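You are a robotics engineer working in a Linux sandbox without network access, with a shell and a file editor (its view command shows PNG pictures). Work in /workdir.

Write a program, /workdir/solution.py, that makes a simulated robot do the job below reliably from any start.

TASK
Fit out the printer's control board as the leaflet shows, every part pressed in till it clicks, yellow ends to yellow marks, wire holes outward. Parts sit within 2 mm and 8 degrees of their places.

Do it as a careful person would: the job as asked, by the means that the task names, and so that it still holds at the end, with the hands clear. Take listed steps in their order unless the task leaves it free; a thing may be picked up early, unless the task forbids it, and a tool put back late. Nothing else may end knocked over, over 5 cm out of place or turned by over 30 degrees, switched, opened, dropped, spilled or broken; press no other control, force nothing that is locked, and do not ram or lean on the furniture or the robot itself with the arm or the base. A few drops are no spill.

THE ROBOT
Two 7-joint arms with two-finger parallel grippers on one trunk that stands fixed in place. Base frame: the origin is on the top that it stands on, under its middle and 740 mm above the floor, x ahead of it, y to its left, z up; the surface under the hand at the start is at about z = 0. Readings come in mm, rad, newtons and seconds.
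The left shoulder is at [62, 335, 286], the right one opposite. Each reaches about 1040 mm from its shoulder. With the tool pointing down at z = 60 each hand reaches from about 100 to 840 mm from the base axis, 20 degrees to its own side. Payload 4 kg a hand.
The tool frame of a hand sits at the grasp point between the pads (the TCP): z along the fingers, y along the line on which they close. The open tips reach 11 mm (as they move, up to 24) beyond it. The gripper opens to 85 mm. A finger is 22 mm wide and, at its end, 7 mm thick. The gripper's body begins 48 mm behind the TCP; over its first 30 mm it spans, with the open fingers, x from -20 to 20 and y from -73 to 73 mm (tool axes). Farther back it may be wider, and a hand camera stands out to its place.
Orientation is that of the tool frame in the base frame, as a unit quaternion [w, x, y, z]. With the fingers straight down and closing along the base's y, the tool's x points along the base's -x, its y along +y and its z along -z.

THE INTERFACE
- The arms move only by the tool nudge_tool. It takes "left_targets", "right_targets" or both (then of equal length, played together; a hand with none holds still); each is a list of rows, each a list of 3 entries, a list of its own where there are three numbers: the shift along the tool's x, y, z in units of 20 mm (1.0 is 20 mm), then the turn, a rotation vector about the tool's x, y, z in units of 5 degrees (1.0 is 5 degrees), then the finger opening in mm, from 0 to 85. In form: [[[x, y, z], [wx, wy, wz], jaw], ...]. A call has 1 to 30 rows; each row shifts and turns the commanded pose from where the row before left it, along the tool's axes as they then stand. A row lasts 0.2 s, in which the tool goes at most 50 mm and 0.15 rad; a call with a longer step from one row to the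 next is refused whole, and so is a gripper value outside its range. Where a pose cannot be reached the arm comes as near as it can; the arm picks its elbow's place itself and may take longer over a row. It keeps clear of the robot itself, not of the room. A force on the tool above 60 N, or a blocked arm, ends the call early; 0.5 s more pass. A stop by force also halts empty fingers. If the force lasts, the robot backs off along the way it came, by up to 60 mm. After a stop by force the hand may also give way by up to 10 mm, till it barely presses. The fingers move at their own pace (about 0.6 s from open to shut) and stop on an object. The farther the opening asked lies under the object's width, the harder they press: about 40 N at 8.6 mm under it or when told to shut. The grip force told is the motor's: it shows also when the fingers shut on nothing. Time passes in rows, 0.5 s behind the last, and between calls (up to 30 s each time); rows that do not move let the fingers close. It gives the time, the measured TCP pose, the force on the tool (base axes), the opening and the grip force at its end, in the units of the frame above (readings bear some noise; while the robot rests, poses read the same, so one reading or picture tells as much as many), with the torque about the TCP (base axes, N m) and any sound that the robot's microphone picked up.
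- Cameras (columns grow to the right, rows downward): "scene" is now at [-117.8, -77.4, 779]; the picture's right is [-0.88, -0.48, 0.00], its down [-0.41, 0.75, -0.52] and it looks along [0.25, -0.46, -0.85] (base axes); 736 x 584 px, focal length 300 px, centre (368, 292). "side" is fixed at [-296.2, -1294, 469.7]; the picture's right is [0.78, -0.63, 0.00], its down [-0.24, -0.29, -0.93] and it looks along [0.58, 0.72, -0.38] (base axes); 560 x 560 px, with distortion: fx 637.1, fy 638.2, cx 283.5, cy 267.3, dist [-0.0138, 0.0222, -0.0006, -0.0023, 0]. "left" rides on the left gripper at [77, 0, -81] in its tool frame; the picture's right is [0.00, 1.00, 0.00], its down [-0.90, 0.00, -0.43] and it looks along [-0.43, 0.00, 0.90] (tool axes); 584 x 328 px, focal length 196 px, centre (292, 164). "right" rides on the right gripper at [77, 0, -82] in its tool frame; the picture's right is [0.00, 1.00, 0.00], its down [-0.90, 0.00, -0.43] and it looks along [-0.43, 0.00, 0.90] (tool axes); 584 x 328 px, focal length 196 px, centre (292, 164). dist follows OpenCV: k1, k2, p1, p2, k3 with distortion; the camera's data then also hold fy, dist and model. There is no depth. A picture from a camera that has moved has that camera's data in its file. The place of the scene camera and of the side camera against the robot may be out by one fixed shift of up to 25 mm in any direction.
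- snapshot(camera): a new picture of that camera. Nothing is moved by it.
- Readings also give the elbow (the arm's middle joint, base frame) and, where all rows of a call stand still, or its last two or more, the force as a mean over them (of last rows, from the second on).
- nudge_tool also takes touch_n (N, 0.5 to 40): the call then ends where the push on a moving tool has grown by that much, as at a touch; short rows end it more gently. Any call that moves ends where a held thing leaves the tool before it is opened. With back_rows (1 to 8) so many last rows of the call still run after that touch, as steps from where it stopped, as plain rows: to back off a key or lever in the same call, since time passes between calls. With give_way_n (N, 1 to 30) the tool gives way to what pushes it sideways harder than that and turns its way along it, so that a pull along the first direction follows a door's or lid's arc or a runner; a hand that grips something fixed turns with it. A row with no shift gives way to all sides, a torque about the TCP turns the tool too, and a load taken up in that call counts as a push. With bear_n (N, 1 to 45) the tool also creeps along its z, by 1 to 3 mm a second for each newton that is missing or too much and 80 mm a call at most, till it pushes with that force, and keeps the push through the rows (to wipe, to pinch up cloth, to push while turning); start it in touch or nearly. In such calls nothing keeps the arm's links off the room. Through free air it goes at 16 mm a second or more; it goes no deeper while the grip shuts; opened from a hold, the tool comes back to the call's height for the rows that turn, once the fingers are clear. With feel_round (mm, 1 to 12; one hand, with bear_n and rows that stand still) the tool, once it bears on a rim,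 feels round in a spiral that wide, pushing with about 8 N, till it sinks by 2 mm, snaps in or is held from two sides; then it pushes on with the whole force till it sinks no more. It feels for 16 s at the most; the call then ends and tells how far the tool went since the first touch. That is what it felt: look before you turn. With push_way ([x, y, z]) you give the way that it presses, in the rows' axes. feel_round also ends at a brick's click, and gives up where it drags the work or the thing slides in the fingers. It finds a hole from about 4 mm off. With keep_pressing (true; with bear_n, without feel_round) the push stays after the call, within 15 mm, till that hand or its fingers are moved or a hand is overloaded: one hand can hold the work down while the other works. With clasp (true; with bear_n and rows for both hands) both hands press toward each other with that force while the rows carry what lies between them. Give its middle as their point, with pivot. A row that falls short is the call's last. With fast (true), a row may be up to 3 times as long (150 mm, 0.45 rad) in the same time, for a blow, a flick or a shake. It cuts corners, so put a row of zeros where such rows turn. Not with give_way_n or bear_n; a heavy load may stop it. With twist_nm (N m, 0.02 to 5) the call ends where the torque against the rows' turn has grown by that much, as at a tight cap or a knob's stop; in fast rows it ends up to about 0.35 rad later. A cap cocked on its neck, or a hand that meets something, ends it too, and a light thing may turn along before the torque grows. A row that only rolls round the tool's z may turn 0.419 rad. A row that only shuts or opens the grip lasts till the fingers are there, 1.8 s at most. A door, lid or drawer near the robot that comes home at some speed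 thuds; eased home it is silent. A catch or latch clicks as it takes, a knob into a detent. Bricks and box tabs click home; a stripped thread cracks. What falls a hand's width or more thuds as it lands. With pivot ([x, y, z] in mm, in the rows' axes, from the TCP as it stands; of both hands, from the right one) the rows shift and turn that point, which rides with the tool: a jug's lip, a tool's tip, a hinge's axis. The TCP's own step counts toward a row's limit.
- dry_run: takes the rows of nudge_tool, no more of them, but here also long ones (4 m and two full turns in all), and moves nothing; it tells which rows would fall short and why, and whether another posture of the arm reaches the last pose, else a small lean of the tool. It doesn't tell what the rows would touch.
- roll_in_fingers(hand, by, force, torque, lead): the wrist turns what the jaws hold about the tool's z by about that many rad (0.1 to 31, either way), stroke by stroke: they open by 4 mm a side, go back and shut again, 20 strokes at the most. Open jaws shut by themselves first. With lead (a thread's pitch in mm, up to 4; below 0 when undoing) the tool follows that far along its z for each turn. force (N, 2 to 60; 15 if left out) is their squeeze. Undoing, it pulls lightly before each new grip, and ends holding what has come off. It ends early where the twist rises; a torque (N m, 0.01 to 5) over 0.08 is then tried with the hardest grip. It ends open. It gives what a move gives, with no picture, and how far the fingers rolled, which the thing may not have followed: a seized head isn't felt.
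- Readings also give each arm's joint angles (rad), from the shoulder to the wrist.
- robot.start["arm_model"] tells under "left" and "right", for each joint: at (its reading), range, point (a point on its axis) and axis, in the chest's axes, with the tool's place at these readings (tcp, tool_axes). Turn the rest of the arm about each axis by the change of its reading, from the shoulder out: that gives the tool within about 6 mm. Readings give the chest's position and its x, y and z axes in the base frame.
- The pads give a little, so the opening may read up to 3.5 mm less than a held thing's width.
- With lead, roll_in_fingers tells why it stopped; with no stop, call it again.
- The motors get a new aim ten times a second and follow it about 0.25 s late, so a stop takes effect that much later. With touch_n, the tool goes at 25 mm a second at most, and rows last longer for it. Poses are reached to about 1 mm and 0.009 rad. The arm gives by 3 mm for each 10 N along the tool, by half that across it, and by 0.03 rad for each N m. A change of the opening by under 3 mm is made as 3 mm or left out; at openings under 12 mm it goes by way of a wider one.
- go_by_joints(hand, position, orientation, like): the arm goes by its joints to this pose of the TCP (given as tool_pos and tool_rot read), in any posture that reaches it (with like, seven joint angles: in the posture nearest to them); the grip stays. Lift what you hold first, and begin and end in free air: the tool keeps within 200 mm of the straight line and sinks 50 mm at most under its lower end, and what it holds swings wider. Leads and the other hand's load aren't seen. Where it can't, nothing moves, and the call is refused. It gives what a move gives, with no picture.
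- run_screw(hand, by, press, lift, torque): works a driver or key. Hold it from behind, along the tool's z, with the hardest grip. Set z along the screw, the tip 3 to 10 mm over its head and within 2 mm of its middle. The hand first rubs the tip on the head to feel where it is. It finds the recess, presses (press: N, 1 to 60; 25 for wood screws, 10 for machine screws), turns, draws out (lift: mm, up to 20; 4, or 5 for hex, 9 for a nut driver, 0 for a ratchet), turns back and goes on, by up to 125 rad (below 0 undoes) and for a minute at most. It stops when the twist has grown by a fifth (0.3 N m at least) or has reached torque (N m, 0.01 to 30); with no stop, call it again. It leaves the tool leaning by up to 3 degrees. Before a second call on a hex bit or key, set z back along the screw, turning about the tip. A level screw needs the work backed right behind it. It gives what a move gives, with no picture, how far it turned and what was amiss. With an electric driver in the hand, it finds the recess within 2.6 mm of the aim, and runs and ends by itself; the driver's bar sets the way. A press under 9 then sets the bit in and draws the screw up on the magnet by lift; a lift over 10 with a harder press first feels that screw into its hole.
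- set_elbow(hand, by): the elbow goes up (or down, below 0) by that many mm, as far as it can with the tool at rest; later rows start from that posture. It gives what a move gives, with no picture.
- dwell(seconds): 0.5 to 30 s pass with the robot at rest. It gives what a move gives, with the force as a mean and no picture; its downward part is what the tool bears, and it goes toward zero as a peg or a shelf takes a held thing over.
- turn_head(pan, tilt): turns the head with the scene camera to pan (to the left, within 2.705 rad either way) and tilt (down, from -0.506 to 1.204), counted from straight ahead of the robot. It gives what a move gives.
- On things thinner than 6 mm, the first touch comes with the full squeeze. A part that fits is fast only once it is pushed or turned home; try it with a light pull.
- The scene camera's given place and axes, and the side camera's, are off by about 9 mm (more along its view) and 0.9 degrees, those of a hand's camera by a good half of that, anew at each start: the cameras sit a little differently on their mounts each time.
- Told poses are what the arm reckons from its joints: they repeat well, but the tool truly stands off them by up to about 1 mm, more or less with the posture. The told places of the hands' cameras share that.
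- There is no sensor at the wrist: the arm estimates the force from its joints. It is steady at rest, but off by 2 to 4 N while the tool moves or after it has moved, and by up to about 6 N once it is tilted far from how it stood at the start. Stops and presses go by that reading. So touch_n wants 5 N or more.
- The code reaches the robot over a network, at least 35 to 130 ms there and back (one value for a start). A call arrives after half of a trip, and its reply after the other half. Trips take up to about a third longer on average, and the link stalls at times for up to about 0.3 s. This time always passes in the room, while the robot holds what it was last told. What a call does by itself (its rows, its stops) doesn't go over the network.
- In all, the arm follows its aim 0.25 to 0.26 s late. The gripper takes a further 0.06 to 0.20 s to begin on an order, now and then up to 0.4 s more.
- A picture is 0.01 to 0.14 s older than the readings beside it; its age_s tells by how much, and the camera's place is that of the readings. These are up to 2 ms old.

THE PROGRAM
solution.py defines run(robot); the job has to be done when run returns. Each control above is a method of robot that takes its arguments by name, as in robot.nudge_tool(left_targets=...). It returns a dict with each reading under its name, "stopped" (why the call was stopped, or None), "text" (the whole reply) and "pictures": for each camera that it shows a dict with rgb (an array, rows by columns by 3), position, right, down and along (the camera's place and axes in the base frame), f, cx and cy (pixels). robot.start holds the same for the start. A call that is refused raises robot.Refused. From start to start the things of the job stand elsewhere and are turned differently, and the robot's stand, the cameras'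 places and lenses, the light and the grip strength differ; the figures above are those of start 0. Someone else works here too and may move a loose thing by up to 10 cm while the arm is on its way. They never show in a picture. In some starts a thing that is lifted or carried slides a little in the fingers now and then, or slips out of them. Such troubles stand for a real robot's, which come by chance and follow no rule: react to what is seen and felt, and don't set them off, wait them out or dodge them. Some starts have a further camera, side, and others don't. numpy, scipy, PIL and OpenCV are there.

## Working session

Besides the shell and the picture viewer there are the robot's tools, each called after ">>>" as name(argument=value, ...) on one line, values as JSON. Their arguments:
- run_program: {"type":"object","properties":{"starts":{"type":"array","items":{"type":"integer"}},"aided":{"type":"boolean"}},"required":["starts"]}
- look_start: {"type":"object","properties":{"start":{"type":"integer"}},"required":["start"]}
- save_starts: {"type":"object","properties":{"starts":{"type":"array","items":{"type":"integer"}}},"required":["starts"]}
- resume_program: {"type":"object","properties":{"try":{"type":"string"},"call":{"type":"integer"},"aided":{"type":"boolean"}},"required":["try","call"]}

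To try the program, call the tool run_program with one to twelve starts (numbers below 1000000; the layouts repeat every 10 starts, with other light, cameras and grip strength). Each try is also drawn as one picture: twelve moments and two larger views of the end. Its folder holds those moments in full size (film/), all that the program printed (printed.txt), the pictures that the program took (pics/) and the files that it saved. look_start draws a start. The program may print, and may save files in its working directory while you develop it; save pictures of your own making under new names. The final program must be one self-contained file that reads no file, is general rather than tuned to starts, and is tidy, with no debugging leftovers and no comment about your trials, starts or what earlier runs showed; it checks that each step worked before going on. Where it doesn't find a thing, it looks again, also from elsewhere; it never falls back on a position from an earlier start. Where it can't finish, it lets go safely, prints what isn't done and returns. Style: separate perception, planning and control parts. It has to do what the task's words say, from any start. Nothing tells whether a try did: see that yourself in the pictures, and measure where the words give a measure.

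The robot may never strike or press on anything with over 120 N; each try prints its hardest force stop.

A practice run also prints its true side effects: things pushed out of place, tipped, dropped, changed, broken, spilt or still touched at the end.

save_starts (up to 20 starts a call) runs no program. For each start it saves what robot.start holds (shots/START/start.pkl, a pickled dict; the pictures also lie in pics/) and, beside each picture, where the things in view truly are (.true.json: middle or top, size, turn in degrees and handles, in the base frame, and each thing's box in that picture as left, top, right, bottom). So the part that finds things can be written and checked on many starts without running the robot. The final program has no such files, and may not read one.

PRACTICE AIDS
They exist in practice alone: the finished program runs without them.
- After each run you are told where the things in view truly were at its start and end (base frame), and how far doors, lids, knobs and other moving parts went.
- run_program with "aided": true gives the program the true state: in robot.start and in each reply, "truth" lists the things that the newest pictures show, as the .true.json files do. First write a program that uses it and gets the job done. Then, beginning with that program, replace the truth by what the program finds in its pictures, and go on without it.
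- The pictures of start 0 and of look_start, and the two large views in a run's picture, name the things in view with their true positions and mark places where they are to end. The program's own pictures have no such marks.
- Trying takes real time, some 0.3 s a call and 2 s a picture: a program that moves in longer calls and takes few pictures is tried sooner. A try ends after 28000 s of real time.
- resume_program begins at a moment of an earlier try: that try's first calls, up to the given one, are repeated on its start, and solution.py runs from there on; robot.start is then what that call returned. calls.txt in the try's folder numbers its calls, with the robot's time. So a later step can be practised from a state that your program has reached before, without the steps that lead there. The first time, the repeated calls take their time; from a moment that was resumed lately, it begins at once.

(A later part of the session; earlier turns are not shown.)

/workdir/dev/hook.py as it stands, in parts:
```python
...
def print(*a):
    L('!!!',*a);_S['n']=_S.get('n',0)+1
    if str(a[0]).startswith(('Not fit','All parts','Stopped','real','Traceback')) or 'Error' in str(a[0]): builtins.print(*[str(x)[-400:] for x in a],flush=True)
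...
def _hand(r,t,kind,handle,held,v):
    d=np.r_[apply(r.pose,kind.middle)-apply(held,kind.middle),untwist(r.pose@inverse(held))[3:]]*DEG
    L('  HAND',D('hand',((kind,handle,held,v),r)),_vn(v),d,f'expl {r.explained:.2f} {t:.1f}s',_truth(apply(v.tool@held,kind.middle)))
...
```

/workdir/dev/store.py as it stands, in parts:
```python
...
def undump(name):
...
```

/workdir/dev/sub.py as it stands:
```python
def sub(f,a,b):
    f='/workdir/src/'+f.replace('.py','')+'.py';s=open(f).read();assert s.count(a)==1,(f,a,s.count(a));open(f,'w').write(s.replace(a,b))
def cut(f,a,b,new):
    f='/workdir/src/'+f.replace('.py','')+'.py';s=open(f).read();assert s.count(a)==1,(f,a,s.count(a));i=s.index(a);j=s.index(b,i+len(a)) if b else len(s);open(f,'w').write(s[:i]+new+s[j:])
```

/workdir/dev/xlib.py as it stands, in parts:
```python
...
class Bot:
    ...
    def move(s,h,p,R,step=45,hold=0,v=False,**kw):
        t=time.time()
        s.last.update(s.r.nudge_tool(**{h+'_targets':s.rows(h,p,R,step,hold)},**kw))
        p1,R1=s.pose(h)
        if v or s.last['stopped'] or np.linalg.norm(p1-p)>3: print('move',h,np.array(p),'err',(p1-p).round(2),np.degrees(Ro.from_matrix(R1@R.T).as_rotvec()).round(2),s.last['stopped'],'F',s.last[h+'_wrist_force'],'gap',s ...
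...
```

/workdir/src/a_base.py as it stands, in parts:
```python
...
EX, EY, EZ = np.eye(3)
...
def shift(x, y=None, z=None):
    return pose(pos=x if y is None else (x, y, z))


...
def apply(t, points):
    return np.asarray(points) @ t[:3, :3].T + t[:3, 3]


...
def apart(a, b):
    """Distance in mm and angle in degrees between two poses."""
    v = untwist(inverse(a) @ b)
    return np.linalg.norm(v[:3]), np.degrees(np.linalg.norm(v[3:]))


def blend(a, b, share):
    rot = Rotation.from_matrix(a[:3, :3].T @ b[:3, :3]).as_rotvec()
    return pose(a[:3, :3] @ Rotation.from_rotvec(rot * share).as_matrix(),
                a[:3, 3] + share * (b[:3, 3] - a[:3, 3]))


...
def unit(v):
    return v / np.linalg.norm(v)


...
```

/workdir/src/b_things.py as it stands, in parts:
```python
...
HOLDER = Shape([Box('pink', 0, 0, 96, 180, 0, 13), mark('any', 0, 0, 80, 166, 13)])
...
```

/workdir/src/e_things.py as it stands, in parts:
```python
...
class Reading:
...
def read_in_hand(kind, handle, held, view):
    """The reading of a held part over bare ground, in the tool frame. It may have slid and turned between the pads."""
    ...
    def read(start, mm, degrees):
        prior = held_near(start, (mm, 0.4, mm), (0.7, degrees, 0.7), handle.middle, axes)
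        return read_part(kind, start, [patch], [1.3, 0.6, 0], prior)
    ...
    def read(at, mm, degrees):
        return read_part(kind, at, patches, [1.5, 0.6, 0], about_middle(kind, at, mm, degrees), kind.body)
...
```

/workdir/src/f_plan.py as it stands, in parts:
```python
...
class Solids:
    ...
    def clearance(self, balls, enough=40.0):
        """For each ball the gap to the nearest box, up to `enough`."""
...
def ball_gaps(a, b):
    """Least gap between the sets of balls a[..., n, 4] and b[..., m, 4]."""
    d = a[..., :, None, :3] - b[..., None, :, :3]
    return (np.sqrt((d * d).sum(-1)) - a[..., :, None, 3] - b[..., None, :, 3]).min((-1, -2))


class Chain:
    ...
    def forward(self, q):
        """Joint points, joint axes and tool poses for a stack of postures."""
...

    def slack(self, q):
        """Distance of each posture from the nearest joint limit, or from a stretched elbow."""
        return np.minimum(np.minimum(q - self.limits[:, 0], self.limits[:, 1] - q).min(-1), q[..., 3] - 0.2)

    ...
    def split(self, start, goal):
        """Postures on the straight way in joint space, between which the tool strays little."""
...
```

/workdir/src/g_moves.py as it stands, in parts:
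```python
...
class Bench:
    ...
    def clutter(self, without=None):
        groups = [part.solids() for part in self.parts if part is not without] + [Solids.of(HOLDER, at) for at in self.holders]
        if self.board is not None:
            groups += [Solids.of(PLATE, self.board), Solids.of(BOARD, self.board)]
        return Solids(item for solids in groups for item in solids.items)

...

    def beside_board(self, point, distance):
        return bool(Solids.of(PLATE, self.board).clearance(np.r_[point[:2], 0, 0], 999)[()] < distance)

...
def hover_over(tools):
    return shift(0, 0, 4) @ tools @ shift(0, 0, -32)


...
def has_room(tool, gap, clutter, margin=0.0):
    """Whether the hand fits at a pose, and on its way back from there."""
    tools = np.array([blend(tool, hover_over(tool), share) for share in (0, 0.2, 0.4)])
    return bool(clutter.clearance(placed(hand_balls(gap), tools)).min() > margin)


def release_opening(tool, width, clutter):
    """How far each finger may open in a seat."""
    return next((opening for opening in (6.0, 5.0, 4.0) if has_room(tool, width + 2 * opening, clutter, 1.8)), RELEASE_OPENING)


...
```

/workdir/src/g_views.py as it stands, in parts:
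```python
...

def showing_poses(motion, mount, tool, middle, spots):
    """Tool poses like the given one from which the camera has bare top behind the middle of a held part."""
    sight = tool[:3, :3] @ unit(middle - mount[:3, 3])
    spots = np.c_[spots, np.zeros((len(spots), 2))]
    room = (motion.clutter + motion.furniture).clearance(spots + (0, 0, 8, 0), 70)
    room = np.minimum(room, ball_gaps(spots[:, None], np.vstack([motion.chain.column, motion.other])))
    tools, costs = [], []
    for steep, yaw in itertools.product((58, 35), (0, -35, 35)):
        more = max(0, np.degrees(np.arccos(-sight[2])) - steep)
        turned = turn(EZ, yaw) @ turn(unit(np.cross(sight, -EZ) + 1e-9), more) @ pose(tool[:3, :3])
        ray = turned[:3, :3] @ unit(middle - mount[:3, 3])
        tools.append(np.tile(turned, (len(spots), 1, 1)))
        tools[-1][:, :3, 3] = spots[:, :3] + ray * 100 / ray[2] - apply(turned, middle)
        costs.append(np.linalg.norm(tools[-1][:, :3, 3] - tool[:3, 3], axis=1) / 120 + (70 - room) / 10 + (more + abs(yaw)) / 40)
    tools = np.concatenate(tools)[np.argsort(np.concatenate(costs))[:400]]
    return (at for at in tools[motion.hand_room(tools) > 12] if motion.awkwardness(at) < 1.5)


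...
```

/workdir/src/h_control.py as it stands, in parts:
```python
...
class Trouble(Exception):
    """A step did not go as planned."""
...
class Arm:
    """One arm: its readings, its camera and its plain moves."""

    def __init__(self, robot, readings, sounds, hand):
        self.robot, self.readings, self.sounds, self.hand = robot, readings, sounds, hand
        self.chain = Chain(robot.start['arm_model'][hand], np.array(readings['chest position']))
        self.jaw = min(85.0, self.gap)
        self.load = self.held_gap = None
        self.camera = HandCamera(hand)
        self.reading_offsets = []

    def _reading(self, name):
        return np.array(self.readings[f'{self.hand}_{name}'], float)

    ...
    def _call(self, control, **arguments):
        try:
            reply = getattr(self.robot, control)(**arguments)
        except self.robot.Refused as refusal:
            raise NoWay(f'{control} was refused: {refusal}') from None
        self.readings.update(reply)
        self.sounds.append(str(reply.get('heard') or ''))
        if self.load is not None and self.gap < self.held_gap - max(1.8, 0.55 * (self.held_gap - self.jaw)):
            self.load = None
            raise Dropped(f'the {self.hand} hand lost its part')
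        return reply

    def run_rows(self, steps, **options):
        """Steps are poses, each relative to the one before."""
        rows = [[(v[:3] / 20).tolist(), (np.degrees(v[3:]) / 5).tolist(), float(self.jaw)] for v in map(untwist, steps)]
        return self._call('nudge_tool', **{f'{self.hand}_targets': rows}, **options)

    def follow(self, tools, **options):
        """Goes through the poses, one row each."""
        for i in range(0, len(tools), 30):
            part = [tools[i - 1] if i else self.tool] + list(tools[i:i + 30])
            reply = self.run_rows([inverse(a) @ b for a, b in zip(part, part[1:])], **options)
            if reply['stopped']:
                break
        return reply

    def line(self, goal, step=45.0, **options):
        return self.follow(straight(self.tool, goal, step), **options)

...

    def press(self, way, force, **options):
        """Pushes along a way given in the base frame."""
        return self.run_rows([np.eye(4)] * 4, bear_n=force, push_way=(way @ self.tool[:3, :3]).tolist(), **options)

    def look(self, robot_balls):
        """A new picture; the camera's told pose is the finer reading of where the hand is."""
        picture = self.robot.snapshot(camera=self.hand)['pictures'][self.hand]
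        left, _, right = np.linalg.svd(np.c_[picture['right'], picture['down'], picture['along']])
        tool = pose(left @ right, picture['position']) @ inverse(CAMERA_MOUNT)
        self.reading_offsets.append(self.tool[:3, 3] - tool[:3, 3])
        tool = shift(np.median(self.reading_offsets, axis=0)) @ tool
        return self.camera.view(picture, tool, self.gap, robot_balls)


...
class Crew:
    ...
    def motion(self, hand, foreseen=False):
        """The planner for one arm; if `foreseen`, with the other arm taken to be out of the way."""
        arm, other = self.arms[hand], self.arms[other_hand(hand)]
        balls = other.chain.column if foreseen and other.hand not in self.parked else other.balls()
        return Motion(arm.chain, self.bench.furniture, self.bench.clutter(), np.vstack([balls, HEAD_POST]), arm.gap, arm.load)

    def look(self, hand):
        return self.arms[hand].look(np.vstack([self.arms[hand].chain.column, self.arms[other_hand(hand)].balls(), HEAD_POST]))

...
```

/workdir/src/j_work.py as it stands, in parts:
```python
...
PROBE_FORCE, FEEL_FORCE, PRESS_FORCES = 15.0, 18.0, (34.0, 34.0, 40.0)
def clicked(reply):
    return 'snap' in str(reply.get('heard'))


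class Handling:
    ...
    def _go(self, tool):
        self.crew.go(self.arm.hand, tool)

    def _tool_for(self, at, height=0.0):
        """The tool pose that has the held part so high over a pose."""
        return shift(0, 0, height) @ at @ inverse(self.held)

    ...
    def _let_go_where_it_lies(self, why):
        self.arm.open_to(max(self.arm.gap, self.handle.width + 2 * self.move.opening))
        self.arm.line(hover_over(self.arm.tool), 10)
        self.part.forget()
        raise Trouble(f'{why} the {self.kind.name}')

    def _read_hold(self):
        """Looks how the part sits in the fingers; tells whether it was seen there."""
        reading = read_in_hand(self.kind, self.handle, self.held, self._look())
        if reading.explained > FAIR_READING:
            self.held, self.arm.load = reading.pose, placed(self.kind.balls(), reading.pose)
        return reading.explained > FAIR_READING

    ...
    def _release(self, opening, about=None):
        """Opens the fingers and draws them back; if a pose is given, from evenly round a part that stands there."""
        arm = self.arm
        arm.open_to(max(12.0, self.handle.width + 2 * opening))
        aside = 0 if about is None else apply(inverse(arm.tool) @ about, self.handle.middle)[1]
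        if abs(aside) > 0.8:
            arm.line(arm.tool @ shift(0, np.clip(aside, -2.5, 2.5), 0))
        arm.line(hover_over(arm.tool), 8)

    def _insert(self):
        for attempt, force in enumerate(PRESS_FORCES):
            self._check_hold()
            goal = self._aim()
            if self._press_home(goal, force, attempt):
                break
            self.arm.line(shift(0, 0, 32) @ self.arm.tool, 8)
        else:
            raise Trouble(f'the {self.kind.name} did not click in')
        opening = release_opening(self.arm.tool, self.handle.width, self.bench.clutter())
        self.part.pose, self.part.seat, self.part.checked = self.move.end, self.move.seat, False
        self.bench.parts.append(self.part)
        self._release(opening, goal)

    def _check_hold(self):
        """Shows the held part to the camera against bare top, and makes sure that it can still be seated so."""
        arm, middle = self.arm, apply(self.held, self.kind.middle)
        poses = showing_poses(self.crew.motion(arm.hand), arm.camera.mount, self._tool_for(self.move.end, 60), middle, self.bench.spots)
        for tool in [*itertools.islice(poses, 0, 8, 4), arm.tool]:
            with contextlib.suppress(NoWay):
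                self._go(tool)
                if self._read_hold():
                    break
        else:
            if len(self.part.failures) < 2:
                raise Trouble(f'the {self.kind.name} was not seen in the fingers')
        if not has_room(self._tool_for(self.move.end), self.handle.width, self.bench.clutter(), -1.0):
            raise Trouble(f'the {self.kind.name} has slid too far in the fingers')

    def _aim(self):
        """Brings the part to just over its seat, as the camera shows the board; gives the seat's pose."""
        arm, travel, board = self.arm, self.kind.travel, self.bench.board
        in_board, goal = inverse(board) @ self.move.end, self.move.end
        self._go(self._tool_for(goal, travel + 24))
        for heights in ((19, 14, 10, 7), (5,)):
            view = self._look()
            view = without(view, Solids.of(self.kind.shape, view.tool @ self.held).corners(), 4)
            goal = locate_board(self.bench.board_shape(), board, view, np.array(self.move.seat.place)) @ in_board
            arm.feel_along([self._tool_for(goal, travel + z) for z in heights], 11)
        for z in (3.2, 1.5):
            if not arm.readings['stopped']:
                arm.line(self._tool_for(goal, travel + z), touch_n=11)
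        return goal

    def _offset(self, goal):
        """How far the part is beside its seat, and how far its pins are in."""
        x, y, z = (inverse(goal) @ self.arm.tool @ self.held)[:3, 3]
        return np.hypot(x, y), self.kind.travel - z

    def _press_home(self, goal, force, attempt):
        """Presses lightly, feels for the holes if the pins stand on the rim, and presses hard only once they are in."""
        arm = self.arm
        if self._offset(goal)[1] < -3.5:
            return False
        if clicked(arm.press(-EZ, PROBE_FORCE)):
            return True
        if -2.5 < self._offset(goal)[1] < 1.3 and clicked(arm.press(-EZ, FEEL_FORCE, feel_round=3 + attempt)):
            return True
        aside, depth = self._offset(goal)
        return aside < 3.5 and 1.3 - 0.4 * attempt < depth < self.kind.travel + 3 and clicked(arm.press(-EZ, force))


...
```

```bash
cd /workdir; cat > /tmp/e1.py <<'E'
exec(open('/workdir/dev/sub.py').read())
sub('f_plan','''    def slack(self, q):
''','''    def give(self, q):
        """The matrix that takes a force on the tool to how far the springy joints let it move."""
        points, axes, _ = self.forward(q)
        levers = np.cross(axes[0, :6], points[0, 7] - points[0, :6])
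        return 0.45e-6 * levers.T @ levers + 0.05 * np.eye(3)

    def slack(self, q):
''')
sub('h_control','''    """One arm: its readings, its camera and its plain moves."""
''','''    """One arm: its readings, its camera and its plain moves.

    Rows count from the commanded pose, round which the measured one scatters; `aim` is the estimate of it.
    """
''')
sub('h_control','''        self.jaw = min(85.0, self.gap)
''','''        self.aim, self.jaw = self.tool, min(85.0, self.gap)
''')
sub('h_control','''        self.readings.update(reply)
''','''        self.readings.update(reply)
        self.aim = self.tool
''')
sub('h_control','''        return self._call('nudge_tool', **{f'{self.hand}_targets': rows}, **options)
''','''        aim = functools.reduce(np.matmul, steps, self.aim)
        reply = self._call('nudge_tool', **{f'{self.hand}_targets': rows}, **options)
        if not reply['stopped'] and 'bear_n' not in options and max(apart(aim, self.tool)) < 1.6:
            self.aim = blend(aim, self.tool, 0.4)
        return reply
''')
sub('h_control','''            part = [tools[i - 1] if i else self.tool] + list(tools[i:i + 30])
''','''            part = [self.aim, *tools[i:i + 30]]
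''')
cut('h_control','''    def press(self, way, force, **options):''','''    def look(self''','''    def press(self, force, travel, **options):
        """Pushes down over about so many mm; the push is slanted against the way that the arm gives."""
        way = -unit(travel * EZ + self.chain.give(self.joints) @ EZ * max(force - self.force[2], 0))
        return self.run_rows([np.eye(4)] * 4, bear_n=force, push_way=(way @ self.tool[:3, :3]).tolist(), **options)

    def ease(self, free):
        """Takes back the push that a press has left. `free` is the force that is read in free air."""
        for _ in range(3):
            if np.linalg.norm(self.force - free) > 6:
                self.line(shift(0.85 * self.chain.give(self.joints) @ (self.force - free)) @ self.tool, 10)

    def draw_back(self, goal):
        """Goes slowly to a pose out of touch, also where the commanded pose lay off the measured one."""
        for _ in range(3):
            if apart(self.tool, goal)[0] > 3:
                self.line(goal, 8)

''')
cut('j_work','''    def _insert(self):''','''    def _aim(self):''','''    def _insert(self):
        arm = self.arm
        for attempt, force in enumerate(PRESS_FORCES):
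            self._check_hold(attempt)
            goal = self._aim()
            free = arm.force
            home = self._press_home(goal, force, attempt)
            arm.ease(free)
            if home:
                break
            arm.draw_back(shift(0, 0, 32) @ arm.tool)
        else:
            raise Trouble(f'the {self.kind.name} did not click in')
        opening = release_opening(arm.tool, self.handle.width, self.bench.clutter())
        self.part.pose, self.part.seat, self.part.checked = self.move.end, self.move.seat, False
        self.bench.parts.append(self.part)
        self._release(opening, goal)

    def _check_hold(self, attempt):
        """Shows the held part to the camera against plain ground, and makes sure that it can still be seated so."""
        arm, middle, before = self.arm, apply(self.held, self.kind.middle), self.held
        poses = (tool for ground in self.bench.backdrops(self.kind) for tool in itertools.islice(
            showing_poses(self.crew.motion(arm.hand), arm.camera.mount, self._tool_for(self.move.end, 60), middle, ground), 0, 8, 4))
        for tool in poses:
            with contextlib.suppress(NoWay):
                self._go(tool)
                if self._read_hold():
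                    break
        else:
            if attempt:
                raise Trouble(f'the {self.kind.name} was not seen in the fingers')
        if (attempt and apart(before, self.held)[1] > 12
                or not has_room(self._tool_for(self.move.end), self.handle.width, self.bench.clutter(), -1.0)):
            raise Trouble(f'the {self.kind.name} has slid too far in the fingers')

''')
cut('j_work','''        if clicked(arm.press(-EZ, PROBE_FORCE)):''','''

# =====''','''        if clicked(arm.press(PROBE_FORCE, 4)):
            return True
        aside, depth = self._offset(goal)
        if aside < 3 and -2.5 < depth < 1.3 and clicked(arm.press(FEEL_FORCE, 3, feel_round=2 + 0.5 * attempt)):
            return True
        aside, depth = self._offset(goal)
        if aside > 1.9 + 0.5 * attempt or not 1.3 - 0.4 * attempt < depth < self.kind.travel + 3:
            return False
        return clicked(arm.press(force, max(self.kind.travel - depth, 1)))
''')
sub('j_work','''        arm.line(hover_over(arm.tool), 8)
''','''        arm.draw_back(hover_over(arm.tool))
''')
sub('j_work','''        self.arm.line(hover_over(self.arm.tool), 10)
''','''        self.arm.draw_back(hover_over(self.arm.tool))
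''')
E
python3 /tmp/e1.py; cat dev/t_press.py; python3 dev/t_press.py 018 | cut -c1-200 | head -80
```

```text
from load import *
import re,sys
def arr(s): return np.array(s.split(),float)
rows=[]
for d in sorted(glob.glob(f'/workdir/runs/{sys.argv[1]}_*')):
    Ls=open(d+'/log.txt').read().split('\n');cur=None
    for i,l in enumerate(Ls):
        m=re.match(r' MOVE (d\d+_plan)',l)
        if m:
            mv=[x for x in undump(f'{d}/{m[1]}.pkl') if isinstance(x,Move)];mv=mv[0] if mv else None;att=0;continue
        if l.startswith('  HAND'):
            m=re.search(r'expl (\S+).* d\[(.*?)\]',l);m2=re.search(r'\[(.*?)\]',l);he=(m[1],arr(m[2])-0) if m else ('',0)
        if '_aim<' in l and ' nu' in l: cur=None;pend=True
        m=re.match(r'   depth (\S+) at \[(.*?)\]',l)
        if m and cur is None and mv and mv.seat and pend:
            tool=mv.end@mv.grasp.tool;pend=False
            cur=dict(run=d[-11:].replace('_start','.'),line=i,kind=mv.seat.label,h=mv.seat.kind.handles.index(mv.grasp.handle),hand=mv.hand[0],tilt=tilt_of(tool),dir=tool[:2,2]/max(1e-6,np.linalg.norm(tool[:2,2])),at=arr(m[2]),d0=float(m[1]),P=[],att=att,he=he,end=mv.end);att+=1;rows.append(cur)
        if cur and ' press<' in l:
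            cur['P'].append([arr(re.search(r'F \[(.*?)\]',l)[1]),'r' if 'feel_round' in l else 'p'])
        if cur and l.startswith('  PRESS'):
            cur['P'][-1]+=[arr(re.search(r'\[(.*?)\]',l)[1]),'snap' in l,re.search(r'(\S+)deg',l)[1]]
order=dict(zip('X Y Z1 Z2 E 20A 15A 10A RELAY RADIO FAN'.split()+['HOT END','BED','POWER','FANS'],[0]*5+[1]*3+[2,3,4,4,4,4,5]))
for r in sorted(rows,key=lambda r:(order[r['kind']],r['h'],r['hand'])):
    if len(sys.argv)>2 and str(order[r['kind']]) not in sys.argv[2]: continue
    u=r['dir'];s=''
    for p in r['P']:
        if len(p)<4: s+=' lost';continue
        s+=f" |{p[1]} {p[2][:2]@u:4.1f} {p[2][0]*-u[1]+p[2][1]*u[0]:4.1f} {p[2][2]:4.1f} F{p[0][:2]@u:3.0f},{p[0][2]:2.0f}{'*' if p[3] else ''}"
    print(f"{r['run'][1:]}:{r['line']:<4} {r['kind'][:5]:5} h{r['h']}{r['hand']}{r['att']} t{r['tilt']:2.0f} az{np.degrees(np.arctan2(u[1],u[0])):4.0f} xy {r['at'][0]:4.1f} {r['at'][1]:4.1f} d{r['d0']:4.1f}{s}")
18.10:124  X     h0l0 t68 az -90 xy -0.2  0.3 d-1.4 |p  0.0  0.3 -6.1 F -5,13 |p  2.2  0.1 -6.1 F-11,28*
18.10:584  Z2    h0l0 t48 az -90 xy  0.0 -0.2 d-1.4 |p  2.0  0.6 -1.7 F -2,11 |r  1.5 -1.8 -2.7 F  1, 9
18.10:609  Z2    h0l1 t48 az -90 xy -0.8 -0.0 d-1.1 |p  2.5 -0.9 -2.8 F -2,11 |p  5.6  0.7 -2.7 F -2,27
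18.11:371  Y     h0l0 t32 az -90 xy -0.5  0.4 d-1.1 |p  2.1  0.2 -1.2 F -4,13 |r -2.8  0.6 -9.1 F  5, 0*
18.11:589  Z1    h0l0 t48 az -90 xy  0.5  0.0 d-2.0 |p  2.2 -0.3 -1.6 F -4,14 |r -2.7  0.2 -7.4 F  2, 0*
18.15:143  X     h0l0 t52 az -90 xy  0.2  0.0 d-2.3 |p  3.9  0.5 -3.3 F -4,11 |r  0.1  0.6 -2.2 F -4, 8
18.15:337  Y     h0l0 t32 az -90 xy  0.3  0.4 d-1.1 |p  1.2 -0.3 -7.9 F -3, 5*
18.16:164  X     h0l0 t48 az -90 xy  0.9  0.6 d-0.8 |p  1.1 -0.2 -1.2 F -7,13 |r -0.8 -0.8 -4.9 F -1, 4 |p  0.9  0.0 -2.9 F-14,27*
18.10:316  Y     h0r0 t36 az  90 xy -0.0 -0.1 d-1.6 |p  0.1 -0.2 -7.0 F  2,15 |p  0.5  0.1 -5.0 F  1,30*
18.10:445  Z1    h0r0 t32 az  90 xy  0.2 -0.2 d-1.1 |p -0.2  0.0 -5.9 F  1,15 |p  0.2  0.4 -4.4 F  1,34*
18.10:706  Z2    h0r0 t36 az  90 xy -0.3  0.1 d-1.5 |p  0.1 -0.3 -1.4 F  1,16 |r -1.2 -0.4 -6.5 F  3, 2*
18.11:122  X     h0r0 t32 az  90 xy -0.5  0.2 d-1.4 |p -0.4 -0.0 -1.8 F -1,15 |r  0.8  0.6 -5.6 F -1, 1*
18.12:124  X     h0r0 t68 az -90 xy -0.3 -0.1 d-1.8 |p -1.0  0.5 -7.9 F -4,15*
18.12:186  Y     h0r0 t32 az -90 xy  0.0  0.5 d-1.3 |p  0.2  0.4 -7.4 F  0,13*
18.12:263  Z1    h0r0 t32 az -90 xy -0.4  0.3 d-1.5 |p  0.2  0.4 -7.7 F -1,14*
18.13:109  X     h0r0 t36 az -90 xy  0.1  0.1 d-2.0 |p  0.1 -0.0 -7.0 F  0,17 |p -0.4  0.0 -3.9 F  0,33*
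18.13:228  Y     h0r0 t32 az -90 xy -1.2  0.2 d-1.3 |p -0.3  1.3 -6.1 F -1,11 |p -0.1  0.2 -4.7 F  1,32*
18.14:222  Y     h0r0 t32 az -90 xy -0.3 -0.5 d-1.4 |p -0.7  0.5 -6.3 F  0,14 |p  0.3  0.0 -3.7 F  1,32*
18.14:468  Z1    h0r0 t32 az -90 xy  0.3 -0.3 d-1.1 |p -0.6 -0.3 -6.2 F -0,12 |p  0.2  0.1 -4.0 F -0,32*
18.14:639  E     h0r0 t64 az -90 xy -0.4  0.6 d-1.3 |p -0.8  0.0 -1.0 F -4,15 |r  0.9  0.2 -5.7 F  0, 2*
18.15:256  X     h0r0 t32 az  90 xy  0.9  0.6 d-0.9 |p  0.4 -0.3 -1.9 F  2,14 |r -0.6  0.9 -5.6 F -0,-2*
18.15:418  Z1    h0r0 t32 az  90 xy  0.1  0.1 d-2.0 |p -0.2 -0.1 -8.5 F -0,14*
18.16:333  Z1    h0r0 t36 az  90 xy -0.3 -0.3 d-1.2 |p -0.8 -0.5 -7.3 F -2,14 |p  0.4 -0.0 -4.6 F -0,31*
18.17:165  X     h0r0 t32 az -90 xy  0.3 -0.9 d-2.0 |p -0.5  0.0 -1.9 F  1,16 |r -0.9  0.3 -5.8 F -1, 2*
18.17:244  Y     h0r0 t32 az -90 xy  0.0 -0.3 d-1.6 |p -0.0 -0.8 -1.6 F -1,14 |r -1.4  1.5 -6.1 F -2,-2*
18.17:381  Z1    h0r0 t32 az -90 xy -0.0  0.5 d-2.2 |p -0.1 -0.3 -9.0 F -0,15*
18.17:486  Z2    h0r0 t32 az -90 xy -0.2  0.6 d-1.7 |p -0.6  0.2 -7.5 F -2,12*
18.18:141  X     h0r0 t36 az -90 xy -0.1 -0.5 d-2.4 |p  0.2  0.2 -4.3 F  0,14 |p -1.7  0.1 -8.5 F -1,32*
18.18:218  Y     h0r0 t32 az -90 xy -0.0 -0.5 d-1.9 |p -0.4  0.2 -9.1 F  0,14*
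18.18:677  E     h0r0 t32 az -90 xy  0.2  0.3 d-1.1 |p -0.1 -0.4 -8.2 F -0,13*
18.19:128  X     h0r0 t36 az -90 xy  0.1  0.8 d-1.1 |p -0.4  0.6 -1.0 F -1,15 |r -8.9 -0.2 -6.4 F -0, 1
18.19:148  X     h0r1 t36 az -90 xy  0.8 -0.3 d-1.3 |p -0.9  0.2 -1.4 F -0,16 |r -3.0 -0.7 -4.8 F  0, 2
18.19:168  X     h0r2 t36 az -90 xy  0.6 -0.6 d-1.3 |p -0.3 -0.1 -2.6 F  0,16 |r -1.2 -0.8 -7.3 F -2, 7 |p -0.3  0.3 -0.5 F -2,39
18.18:322  Z1    h1l0 t68 az   0 xy  0.2 -0.4 d-1.1 |p -0.3 -0.1 -1.3 F -3,16 |r -4.0  0.5 -5.0 F -0, 1
18.18:346  Z1    h1l1 t68 az   0 xy -0.5 -0.2 d-1.0 |p  0.5  0.2 -5.9 F -3,16 |p  0.2 -0.3 -2.1 F -5,34
18.18:368  Z1    h1l2 t68 az   0 xy  0.2  0.6 d-1.1 |p  0.1 -0.4 -7.8 F -3,13 |p -0.3 -0.3 -0.5 F -8,41
18.18:496  Z1    h1l0 t68 az   0 xy  0.2 -0.5 d-0.8 |p -0.3  0.2 -2.0 F -2,15 |r -0.8  1.5 -6.0 F -1, 2*
18.18:567  Z2    h1l0 t68 az   0 xy -0.6 -0.1 d-1.1 |p -0.0 -0.4 -6.5 F -3,12 |p  0.5  0.3 -2.5 F -6,33*
18.11:787  E     h1r0 t 0 az-158 xy -0.9 -0.2 d-1.4 |p -1.2  0.5 -6.9 F  1,15 |p -0.1 -0.2 -3.2 F -0,31*
18.12:460  Z2    h1r0 t12 az-180 xy  0.3 -0.1 d-2.2 |p  0.6 -0.2 -8.2 F  1,13*
18.12:532  E     h1r0 t12 az-180 xy  0.9  0.4 d-1.4 |p  1.0  0.1 -5.9 F  2,14 |p  0.3  0.2 -1.8 F  4,32*
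18.14:157  X     h1r0 t 0 az 141 xy  0.5 -0.1 d-1.6 |p  0.4 -0.0 -3.2 F  2,16 |p -0.1  0.2 -7.1 F  1,30*
18.15:524  Z2    h1r0 t 8 az 180 xy -0.0  0.4 d-1.2 |p -0.4  1.0 -1.8 F  1,15 |r  1.1 -0.3 -5.8 F  1, 1*
18.15:653  E     h1r0 t 0 az  29 xy -0.5 -0.1 d-1.6 |p  0.2 -0.7 -1.9 F  0,14 |r  0.4  0.8 -5.6 F  0, 1*
18.16:250  Y     h1r0 t12 az 180 xy  0.2  0.0 d-1.9 |p  0.6  0.4 -4.4 F  1,15 |p -0.5 -0.2 -5.7 F  2,29*
18.16:426  Z2    h1r0 t 4 az-180 xy  0.2 -0.5 d-1.8 |p -0.2  0.0 -0.2 F  0,13 |r  1.8 -0.7 -6.2 F -1, 0*
18.16:513  E     h1r0 t 0 az-176 xy  0.2  0.1 d-2.0 |p  0.5  0.1 -8.1 F  1,13*
18.17:733  E     h1r0 t12 az-180 xy -0.5  1.1 d-1.6 |p  0.3  0.5 -7.1 F  2,15*
18.10:1017 15A   h0l0 t32 az -90 xy  0.2 -0.0 d-2.3 |p -0.0  0.1 -2.6 F -8,12 |r -6.5  0.3 -3.4 F  2,10
18.10:1039 15A   h0l1 t32 az -90 xy -0.2 -0.0 d-2.4 |p -0.4  0.8 -2.8 F -6,14 |r -3.8 -1.7 -3.9 F  4,10 |p -0.1  0.6 -4.3 F -9,30*
18.11:1024 15A   h0l0 t32 az -90 xy  0.2 -0.8 d-1.7 |p  2.0  0.3 -7.6 F  0, 7 |p  1.8  0.7 -3.5 F-12,27
18.11:1047 15A   h0l1 t32 az -90 xy -0.5  0.2 d-1.9 |p  1.7  0.8 -7.9 F  1, 9 |p  3.6 -0.2 -2.6 F-10,28
18.11:1069 15A   h0l2 t32 az -90 xy  0.5  1.2 d-1.0 |p  1.5  0.6 -2.2 F -7,12 |r -0.7 -0.6 -6.6 F  1, 1 |p  1.6  0.2 -2.8 F-12,23*
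18.11:1143 10A   h0l0 t20 az -90 xy -0.2  0.5 d-1.7 |p  0.4  0.7 -3.1 F -6,13 |p  7.9 -0.2 -5.7 F -2,23
18.11:1163 10A   h0l1 t20 az -90 xy -0.0  0.4 d-2.0 |p  0.1 -0.2 -11.8 F -7,13
18.11:1181 10A   h0l2 t20 az -90 xy -0.2 -0.0 d-1.3 |p  0.4  0.1 -10.4 F -6,13 |p  0.3  0.1 -0.9 F-23,37
18.11:1252 10A   h0l0 t40 az -90 xy  0.2 -0.1 d-1.6 |p  1.7  0.3 -2.8 F -5,12 |r -4.0 -0.6 -6.2 F  2, 2*
18.15:807  15A   h0l0 t32 az -90 xy  0.7 -0.0 d-2.0 |p  1.4 -0.4 -3.1 F -8,11 |r -3.1  1.1 -7.3 F -2,-1*
18.15:893  10A   h0l0 t24 az -90 xy -0.4  0.4 d-1.7 |p  2.7  0.6 -3.4 F -7,11 |p  6.2 -0.3 -4.6 F -6,24
18.15:913  10A   h0l1 t24 az -90 xy -1.1  0.1 d-2.4 |p -1.1  0.6 -12.7 F-10,11
18.15:931  10A   h0l2 t24 az -90 xy -0.5 -0.1 d-0.9 |p  0.3 -0.1 -8.9 F-10,13 |p  0.9  0.3 -1.1 F-25,37
18.15:1011 10A   h0l0 t40 az -90 xy  0.6  0.3 d-2.1 |p  2.1 -0.7 -4.9 F -7,12 |p  3.4  0.3 -2.7 F-13,28
18.15:1031 10A   h0l1 t40 az -90 xy  0.0  0.3 d-2.3 |p -0.3 -0.2 -9.4 F-11,11 |p  1.6  0.3 -1.6 F-21,30
18.15:1051 10A   h0l2 t40 az -90 xy  1.3  0.2 d-1.8 |p -0.3 -0.0 -8.7 F-12,13 |p  0.8 -0.1 -1.1 F-25,37
18.15:1118 10A   h0l0 t48 az -90 xy -0.4 -0.4 d-2.3 |p  1.1  0.8 -6.1 F -8,10 |p  3.5 -0.2 -3.2 F-16,27
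18.15:1139 10A   h0l1 t48 az -90 xy -0.1  0.2 d-2.0 |p  0.3  0.3 -11.3 F-14,11 |p  0.0 -0.5 -0.6 F-29,32
18.15:1159 10A   h0l2 t48 az -90 xy -0.6 -0.7 d-1.8 |p  0.7  0.5 -9.9 F -8,12 |p  3.7  0.1 -3.4 F-15,30
18.15:1270 10A   h0l0 t48 az -90 xy -0.2 -0.2 d-2.0 |p  1.9  0.2 -4.0 F -8, 9 |p  2.4  0.2 -1.6 F-16,31
18.16:724  15A   h0l0 t32 az -90 xy  0.5 -1.4 d-1.4 |p  1.9  0.0 -7.9 F -2, 9
18.16:742  15A   h0l1 t32 az -90 xy -0.1  0.2 d-1.8 |p  1.4  0.0 -4.1 F -5,11 |p  4.8 -0.2 -6.1 F -6,26
18.16:764  15A   h0l2 t32 az -90 xy  0.3 -0.4 d-1.8 |p  0.8  0.4 -3.8 F -7,13 |p  1.3 -0.2 -2.9 F-17,36
18.16:851  15A   h0l0 t32 az -90 xy  0.3  0.1 d-2.1 |p  1.6 -0.1 -2.5 F -7,12 |r -5.4 -1.3 -7.0 F  1, 1*
18.16:923  10A   h0l0 t20 az -90 xy  0.6  0.2 d-1.8 |p  0.4  0.2 -2.7 F -7,14 |r -4.9 -1.6 -4.8 F  1, 3 |p  3.1  0.7 -4.7 F-10,21*
18.10:940  20A   h0r0 t32 az  90 xy -0.4 -0.1 d-1.4 |p -0.1  0.0 -4.2 F  0,13 |p -0.7  0.0 -6.0 F -1,27*
18.11:850  20A   h0r0 t44 az  90 xy -0.2  0.7 d-2.3 |p -0.3  0.7 -4.3 F -3,12 |p  0.3 -0.1 -5.9 F -4,28*
18.12:599  20A   h0r0 t32 az -90 xy  1.0  0.1 d-1.7 |p -0.6 -0.5 -3.2 F -2,14 |p  0.1  0.0 -6.9 F -2,28*
18.12:637  15A   h0r0 t40 az -90 xy  0.6  0.1 d-2.3 |p -0.1 -0.8 -4.7 F -0,12 |p -0.6  0.5 -4.4 F -2,31*
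18.14:705  20A   h0r0 t52 az -90 xy  0.0  0.3 d-1.4 |p -0.2  0.0 -3.1 F -0,12 |p -1.0  0.0 -7.6 F -2,29*
18.14:771  15A   h0r0 t20 az -90 xy  0.3  0.3 d-1.2 |p -0.3  0.6 -2.7 F  1,14 |r  1.3  0.5 -2.2 F  4,11 |p -2.1 -0.9 -5.9 F  2,26*
18.14:830  10A   h0r0 t20 az -90 xy -0.9  0.1 d-1.7 |p -0.1  0.7 -4.9 F  1,13 |p -2.0 -0.0 -7.9 F -1,24*
```

```bash
cd /workdir; cat > /tmp/e2.py <<'E'
exec(open('/workdir/dev/sub.py').read())
sub('j_work','-2.5 < depth < 1.3 and','-2.5 < depth < 1.7 and')
sub('g_views','''def showing_poses(motion, mount, tool, middle, spots):
    """Tool poses like the given one from which the camera has bare top behind the middle of a held part."""
    sight = tool[:3, :3] @ unit(middle - mount[:3, 3])
    spots = np.c_[spots, np.zeros((len(spots), 2))]
    room = (motion.clutter + motion.furniture).clearance(spots + (0, 0, 8, 0), 70)
    room = np.minimum(room, ball_gaps(spots[:, None], np.vstack([motion.chain.column, motion.other])))
''','''def showing_poses(motion, mount, tool, middle, backdrop):
    """Tool poses like the given one from which the camera has a backdrop behind the middle of a held part."""
    sight = tool[:3, :3] @ unit(middle - mount[:3, 3])
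    spots, edges = backdrop
    spots = np.c_[spots, np.zeros(len(spots))]
    room = np.minimum(edges.clearance(spots + (0, 0, 8, 0), 70), ball_gaps(spots[:, None], np.vstack([motion.chain.column, motion.other])))
''')
sub('g_views',"spots[:, :3] + ray * 100 / ray[2]","spots[:, :3] + ray * (100 - spots[:, 2:3]) / ray[2]")
sub('g_moves','''    def beside_board(self''','''    def backdrops(self, kind):
        """Grounds to show a held part against, as (points, what to keep off): the pink holders for a white part, else bare top."""
        top = np.c_[self.spots, np.zeros(len(self.spots))], self.clutter() + self.furniture
        if kind.colour != 'white' or not self.holders:
            return [top]
        points = np.vstack([apply(at, [(0, y, HOLDER.high[0, 2]) for y in (-30, 0, 30)]) for at in self.holders])
        return [(points, replace(self, holders=[]).clutter()), top]

    def beside_board(self''')
E
python3 /tmp/e2.py; cat dev/hv.py; grep -h "HAND" runs/01[78]_start*/log.txt | wc -l; grep -n "WORK_SPAN =\|^BOARD_HEIGHT\|BOARD_HEIGHT =" -r src; grep -h HAND runs/018_start15/log.txt | head -3; python3 - <<'E'
import pickle
d=pickle.load(open('/workdir/runs/018_start15/v134.pkl','rb'));print([t for t in d['truth'] if 'fuse' in t['name']])
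E
```

```text
# hv.py run.start:n,... -> image | drawn | residual for HAND / CONF dumps, read anew
from load import *
import sys
cs=[];r=None
for s in sys.argv[1].split(','):
    if ':' in s: r,s=s.split(':')
    a,R0=dd(r,s);kind=a[0]
    if isinstance(a[1],Handle): v=a[3];R=read_in_hand(*a);at=v.tool@R.pose;sc=[]
    else: v=a[2];R=confirm(*a);at=R.pose;sc=a[3]
    p=Patch(v,box_round(kind.shape,at,7),sc);cs.append(Comparison(p.view,p.window,[*sc,(kind.shape,at)],true_colours=True));print(r,s,v.n,round(R0.explained,2),round(R.explained,2))
show(cs,'m.png',cols=int(sys.argv[2]),size=int(sys.argv[3]))
830
src/e_scene.py:10:BOARD_HEIGHT, CABINET_TOP, FURNITURE_TOP, WORK_SPAN = 25.6, 190.0, 280.0, 540.0
  HAND d011_hand 26 [-0.6  0.2 -0.1 -0.2  1.3  0.4] expl 0.78 0.1s TRUE stepper driver d[ 1.1 -0.3  0.7] yaw-88.0 tilt53
  HAND d012_hand 29 [-1.9  0.1 -1.4 -0.   5.6  0.1] expl 0.88 0.1s TRUE stepper driver d[ 0.2 -1.6  1.6] yaw-89.0 tilt55
  HAND d013_hand 30 [-0.2  0.1  0.1 -0.   0.1  0. ] expl 0.87 0.1s TRUE stepper driver d[ 0.4 -0.2  0.8] yaw-172.0 tilt102
[{'name': 'blade fuse', 'centre': [308.0, -236.0, 105.0], 'size': [6.0, 19.0, 20.0], 'yaw': 91.0, 'tilt': 65, 'foot_top_z': [98.0, 112.0]}, {'name': 'blade fuse', 'centre': [191.0, -476.0, 38.0], 'size': [6.0, 19.0, 20.0], 'yaw': 90.0, 'tilt': 1, 'foot_top_z': [28.0, 48.0]}, {'name': 'blade fuse', 'centre': [191.0, -500.0, 38.0], 'size': [6.0, 19.0, 20.0], 'yaw': -90.0, 'tilt': 0, 'foot_top_z': [28.0, 48.0]}]
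```

```bash
cd /workdir; cat > dev/t_hand.py <<'E'
# t_hand.py RUNGLOB : read_in_hand regression against the truth
from load import *
import sys,re
rows=[]
for f in sorted(glob.glob(f'/workdir/runs/{sys.argv[1]}_*/d*_hand.pkl')):
    (kind,handle,held,v),R0=undump(f)
    T=pickle.load(open(os.path.dirname(f)+f'/v{v.n:03d}.pkl','rb'))['truth']
    if not T: continue
    c=apply(v.tool@held,kind.middle);t=min(T,key=lambda t:np.linalg.norm(np.array(t['centre'])-c))
    if np.linalg.norm(np.array(t['centre'])-c)>25: continue
    t0=time.time();R=read_in_hand(kind,handle,held,v);dt=time.time()-t0
    def err(p):
        at=v.tool@p;return np.linalg.norm(apply(at,kind.middle)-t['centre']),abs(np.degrees(np.arccos(np.clip(at[2,2],-1,1)))-t['tilt'])
    rows.append((f[14:30].replace('_start','.').replace('/d',':').split('_')[0],kind.name[:7],err(held),err(R0.pose),R0.explained,err(R.pose),R.explained,dt))
A=np.array([[*r[2],*r[3],r[4],*r[5],r[6],r[7]] for r in rows]);print(len(A),'mean',A.mean(0))
for r in rows:
    if r[5][0]>2.3 or r[5][1]>6 or r[6]<.55 or r[3][1]>8: print(r[0],r[1],'prior %.1f %.0f'%r[2],'old %.1f %.0f'%r[3],'%.2f'%r[4],'new %.1f %.0f'%r[5],'%.2f'%r[6])
E
cd dev; time python3 t_hand.py 018
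```

```text
214 mean [1.6  3.07 1.68 3.35 0.49 1.68 3.35 0.49 0.12]
018.10:026 stepper prior 0.8 0 old 0.8 0 0.45 new 0.8 0 0.45
018.10:047 stepper prior 0.4 0 old 0.4 1 0.53 new 0.4 1 0.53
018.11:096 extrude prior 2.4 2 old 2.5 0 0.58 new 2.5 0 0.58
018.11:108 20 A fu prior 1.1 1 old 0.9 1 0.54 new 0.9 1 0.54
018.11:133 15 A fu prior 1.6 7 old 0.8 7 0.78 new 0.8 7 0.78
018.11:144 10 A fu prior 6.5 33 old 6.6 33 0.52 new 6.6 33 0.52
018.11:145 10 A fu prior 6.9 33 old 7.1 33 0.53 new 7.1 33 0.53
018.11:146 10 A fu prior 8.1 36 old 5.4 6 0.82 new 5.4 6 0.82
018.11:159 relay prior 2.9 0 old 0.7 2 -0.07 new 0.7 2 -0.07
018.11:160 relay prior 2.8 0 old 0.8 2 -0.17 new 0.8 2 -0.17
018.11:161 relay prior 1.7 0 old 3.4 1 0.35 new 3.4 1 0.35
018.11:162 relay prior 3.5 1 old 17.5 56 0.75 new 17.5 56 0.75
018.11:169 relay prior 0.5 1 old 0.9 1 0.13 new 0.9 1 0.13
018.11:170 relay prior 1.2 1 old 1.3 1 0.14 new 1.3 1 0.14
018.11:171 relay prior 0.5 0 old 0.8 0 -0.39 new 0.8 0 -0.39
018.11:172 relay prior 0.9 0 old 1.1 0 0.12 new 1.1 0 0.12
018.11:178 relay prior 0.9 0 old 0.9 1 0.12 new 0.9 1 0.12
018.11:179 relay prior 0.9 0 old 0.9 1 -0.22 new 0.9 1 -0.22
018.11:180 relay prior 0.3 0 old 0.4 2 0.23 new 0.4 2 0.23
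018.11:181 relay prior 0.9 0 old 15.2 50 0.55 new 15.2 50 0.55
018.11:188 relay prior 1.5 0 old 1.6 1 0.06 new 1.6 1 0.06
018.11:189 relay prior 1.8 0 old 2.0 1 0.13 new 2.0 1 0.13
018.11:190 relay prior 1.3 0 old 1.5 0 -1.41 new 1.5 0 -1.41
018.11:191 relay prior 3.4 1 old 4.3 1 -0.94 new 4.3 1 -0.94
018.11:192 relay prior 3.1 1 old 4.5 1 -0.24 new 4.5 1 -0.24
018.11:193 relay prior 3.6 1 old 3.2 0 -0.27 new 3.2 0 -0.27
018.11:194 relay prior 5.0 16 old 6.0 17 -0.99 new 6.0 17 -0.99
018.11:195 relay prior 5.7 16 old 7.0 17 -0.03 new 7.0 17 -0.03
018.11:196 relay prior 5.4 16 old 5.6 15 -0.18 new 5.6 15 -0.18
018.11:197 relay prior 4.7 16 old 4.9 17 -1.46 new 4.9 17 -1.46
018.11:217 narrow  prior 0.5 0 old 1.9 6 0.76 new 1.9 6 0.76
018.11:218 narrow  prior 2.4 2 old 2.4 1 0.78 new 2.4 1 0.78
018.11:222 narrow  prior 1.1 0 old 1.1 0 -0.27 new 1.1 0 -0.27
018.11:223 narrow  prior 1.3 0 old 1.3 1 0.05 new 1.3 1 0.05
018.11:237 wide te prior 1.2 0 old 1.4 0 0.32 new 1.4 0 0.32
018.12:024 stepper prior 0.7 0 old 1.2 1 0.06 new 1.2 1 0.06
018.12:038 stepper prior 0.6 0 old 1.1 0 -0.01 new 1.1 0 -0.01
018.12:043 stepper prior 2.0 0 old 2.1 1 0.36 new 2.1 1 0.36
018.12:049 stepper prior 0.5 1 old 0.6 1 0.55 new 0.6 1 0.55
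018.12:059 extrude prior 1.1 0 old 1.3 1 0.43 new 1.3 1 0.43
018.13:026 stepper prior 0.3 0 old 1.7 3 0.21 new 1.7 3 0.21
018.14:131 relay prior 0.3 0 old 0.4 1 0.00 new 0.4 1 0.00
018.14:132 relay prior 0.3 0 old 0.2 0 -0.06 new 0.2 0 -0.06
018.14:133 relay prior 0.6 0 old 0.6 0 -1.67 new 0.6 0 -1.67
018.14:134 relay prior 0.6 0 old 0.8 1 -1.55 new 0.8 1 -1.55
018.14:141 relay prior 0.8 1 old 0.6 1 -1.70 new 0.6 1 -1.70
018.14:142 relay prior 0.5 1 old 0.8 1 -0.06 new 0.8 1 -0.06
018.14:143 relay prior 0.7 0 old 1.3 0 -1.43 new 1.3 0 -1.43
018.14:144 relay prior 0.4 0 old 1.8 3 -0.76 new 1.8 3 -0.76
018.14:150 relay prior 1.0 1 old 0.6 1 -0.17 new 0.6 1 -0.17
018.14:151 relay prior 0.9 1 old 0.7 1 -0.14 new 0.7 1 -0.14
018.14:152 relay prior 1.3 0 old 1.1 0 -0.00 new 1.1 0 -0.00
018.14:157 radio m prior 0.4 1 old 0.4 0 0.52 new 0.4 0 0.52
018.14:162 narrow  prior 1.3 0 old 1.4 2 0.13 new 1.4 2 0.13
018.14:163 narrow  prior 1.2 0 old 1.3 2 0.12 new 1.3 2 0.12
018.14:176 narrow  prior 1.5 1 old 1.7 0 -0.29 new 1.7 0 -0.29
018.14:177 narrow  prior 1.2 0 old 0.9 1 -0.91 new 0.9 1 -0.91
018.15:063 extrude prior 1.0 0 old 0.8 0 0.47 new 0.8 0 0.47
018.15:083 20 A fu prior 0.4 1 old 0.4 3 0.45 new 0.4 3 0.45
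018.15:087 15 A fu prior 0.8 0 old 0.9 0 -0.04 new 0.9 0 -0.04
018.15:104 10 A fu prior 5.9 35 old 5.9 34 0.59 new 5.9 34 0.59
018.15:105 10 A fu prior 5.8 35 old 6.0 35 0.61 new 6.0 35 0.61
018.15:106 10 A fu prior 7.3 41 old 3.9 4 0.85 new 3.9 4 0.85
018.15:112 10 A fu prior 3.9 18 old 3.5 18 0.59 new 3.5 18 0.59
018.15:113 10 A fu prior 5.6 31 old 5.5 32 0.57 new 5.5 32 0.57
018.15:114 10 A fu prior 6.8 38 old 3.4 5 0.81 new 3.4 5 0.81
018.15:120 10 A fu prior 5.9 27 old 6.0 25 0.68 new 6.0 25 0.68
018.15:121 10 A fu prior 6.3 29 old 6.5 1 0.94 new 6.5 1 0.94
018.15:122 10 A fu prior 8.6 24 old 8.0 32 0.56 new 8.0 32 0.56
018.15:139 relay prior 0.7 0 old 0.6 3 0.03 new 0.6 3 0.03
018.15:150 radio m prior 1.4 0 old 1.6 2 0.02 new 1.6 2 0.02
018.15:151 radio m prior 1.1 0 old 1.5 0 -0.01 new 1.5 0 -0.01
018.15:152 radio m prior 0.8 0 old 1.0 2 0.34 new 1.0 2 0.34
018.15:192 narrow  prior 0.3 1 old 0.7 1 0.15 new 0.7 1 0.15
018.15:193 narrow  prior 0.6 0 old 0.7 1 0.15 new 0.7 1 0.15
018.15:194 narrow  prior 0.4 0 old 0.4 1 0.52 new 0.4 1 0.52
018.16:011 stepper prior 0.5 0 old 0.5 0 -0.00 new 0.5 0 -0.00
018.16:023 stepper prior 0.6 2 old 0.5 1 0.44 new 0.5 1 0.44
018.16:057 extrude prior 1.1 1 old 0.9 0 0.29 new 0.9 0 0.29
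018.16:064 extrude prior 1.0 0 old 0.6 1 0.49 new 0.6 1 0.49
018.16:080 20 A fu prior 0.9 0 old 0.9 1 0.45 new 0.9 1 0.45
018.16:090 15 A fu prior 1.2 2 old 0.9 2 0.53 new 0.9 2 0.53
018.16:097 15 A fu prior 6.1 8 old 4.6 7 0.54 new 4.6 7 0.54
018.16:098 15 A fu prior 5.5 4 old 5.4 4 0.77 new 5.4 4 0.77
018.17:027 stepper prior 2.2 1 old 2.3 1 0.77 new 2.3 1 0.77
018.17:035 stepper prior 1.6 1 old 1.7 0 0.51 new 1.7 0 0.51
018.17:056 stepper prior 0.7 0 old 0.6 0 0.54 new 0.6 0 0.54
018.17:084 extrude prior 2.8 1 old 3.2 1 0.59 new 3.2 1 0.59
018.17:089 extrude prior 1.2 1 old 1.0 0 0.49 new 1.0 0 0.49
018.17:099 20 A fu prior 0.5 0 old 0.4 0 0.46 new 0.4 0 0.46
018.18:008 stepper prior 0.9 0 old 1.1 1 0.47 new 1.1 1 0.47
018.18:038 stepper prior 4.3 17 old 2.6 18 0.82 new 2.6 18 0.82
018.18:039 stepper prior 5.3 21 old 5.1 20 0.68 new 5.1 20 0.68
018.18:040 stepper prior 4.1 22 old 3.9 21 0.83 new 3.9 21 0.83
018.18:047 stepper prior 1.8 0 old 2.2 0 -0.10 new 2.2 0 -0.10
018.19:014 stepper prior 4.3 7 old 3.0 5 0.87 new 3.0 5 0.87
018.19:015 stepper prior 5.1 8 old 3.7 6 0.89 new 3.7 6 0.89
real	0m28.023s
user	0m27.143s
sys	0m0.354s
```

```bash
cd /workdir/dev; python3 hv.py 18.12:24,38,18.14:162,176,18.15:87,150,192,139,18.16:11,18.11:222,162,18.18:47 2 130
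```

```text
18.12 24 37 0.06 0.06
18.12 38 70 -0.01 -0.01
18.14 162 206 0.13 0.13
18.14 176 226 -0.29 -0.29
18.15 87 113 -0.04 -0.04
18.15 150 209 0.02 0.02
18.15 192 243 0.15 0.15
18.15 139 193 0.03 0.03
18.16 11 17 -0.0 -0.0
18.11 222 345 -0.27 -0.27
18.11 162 234 0.75 0.75
18.18 47 74 -0.1 -0.1
```

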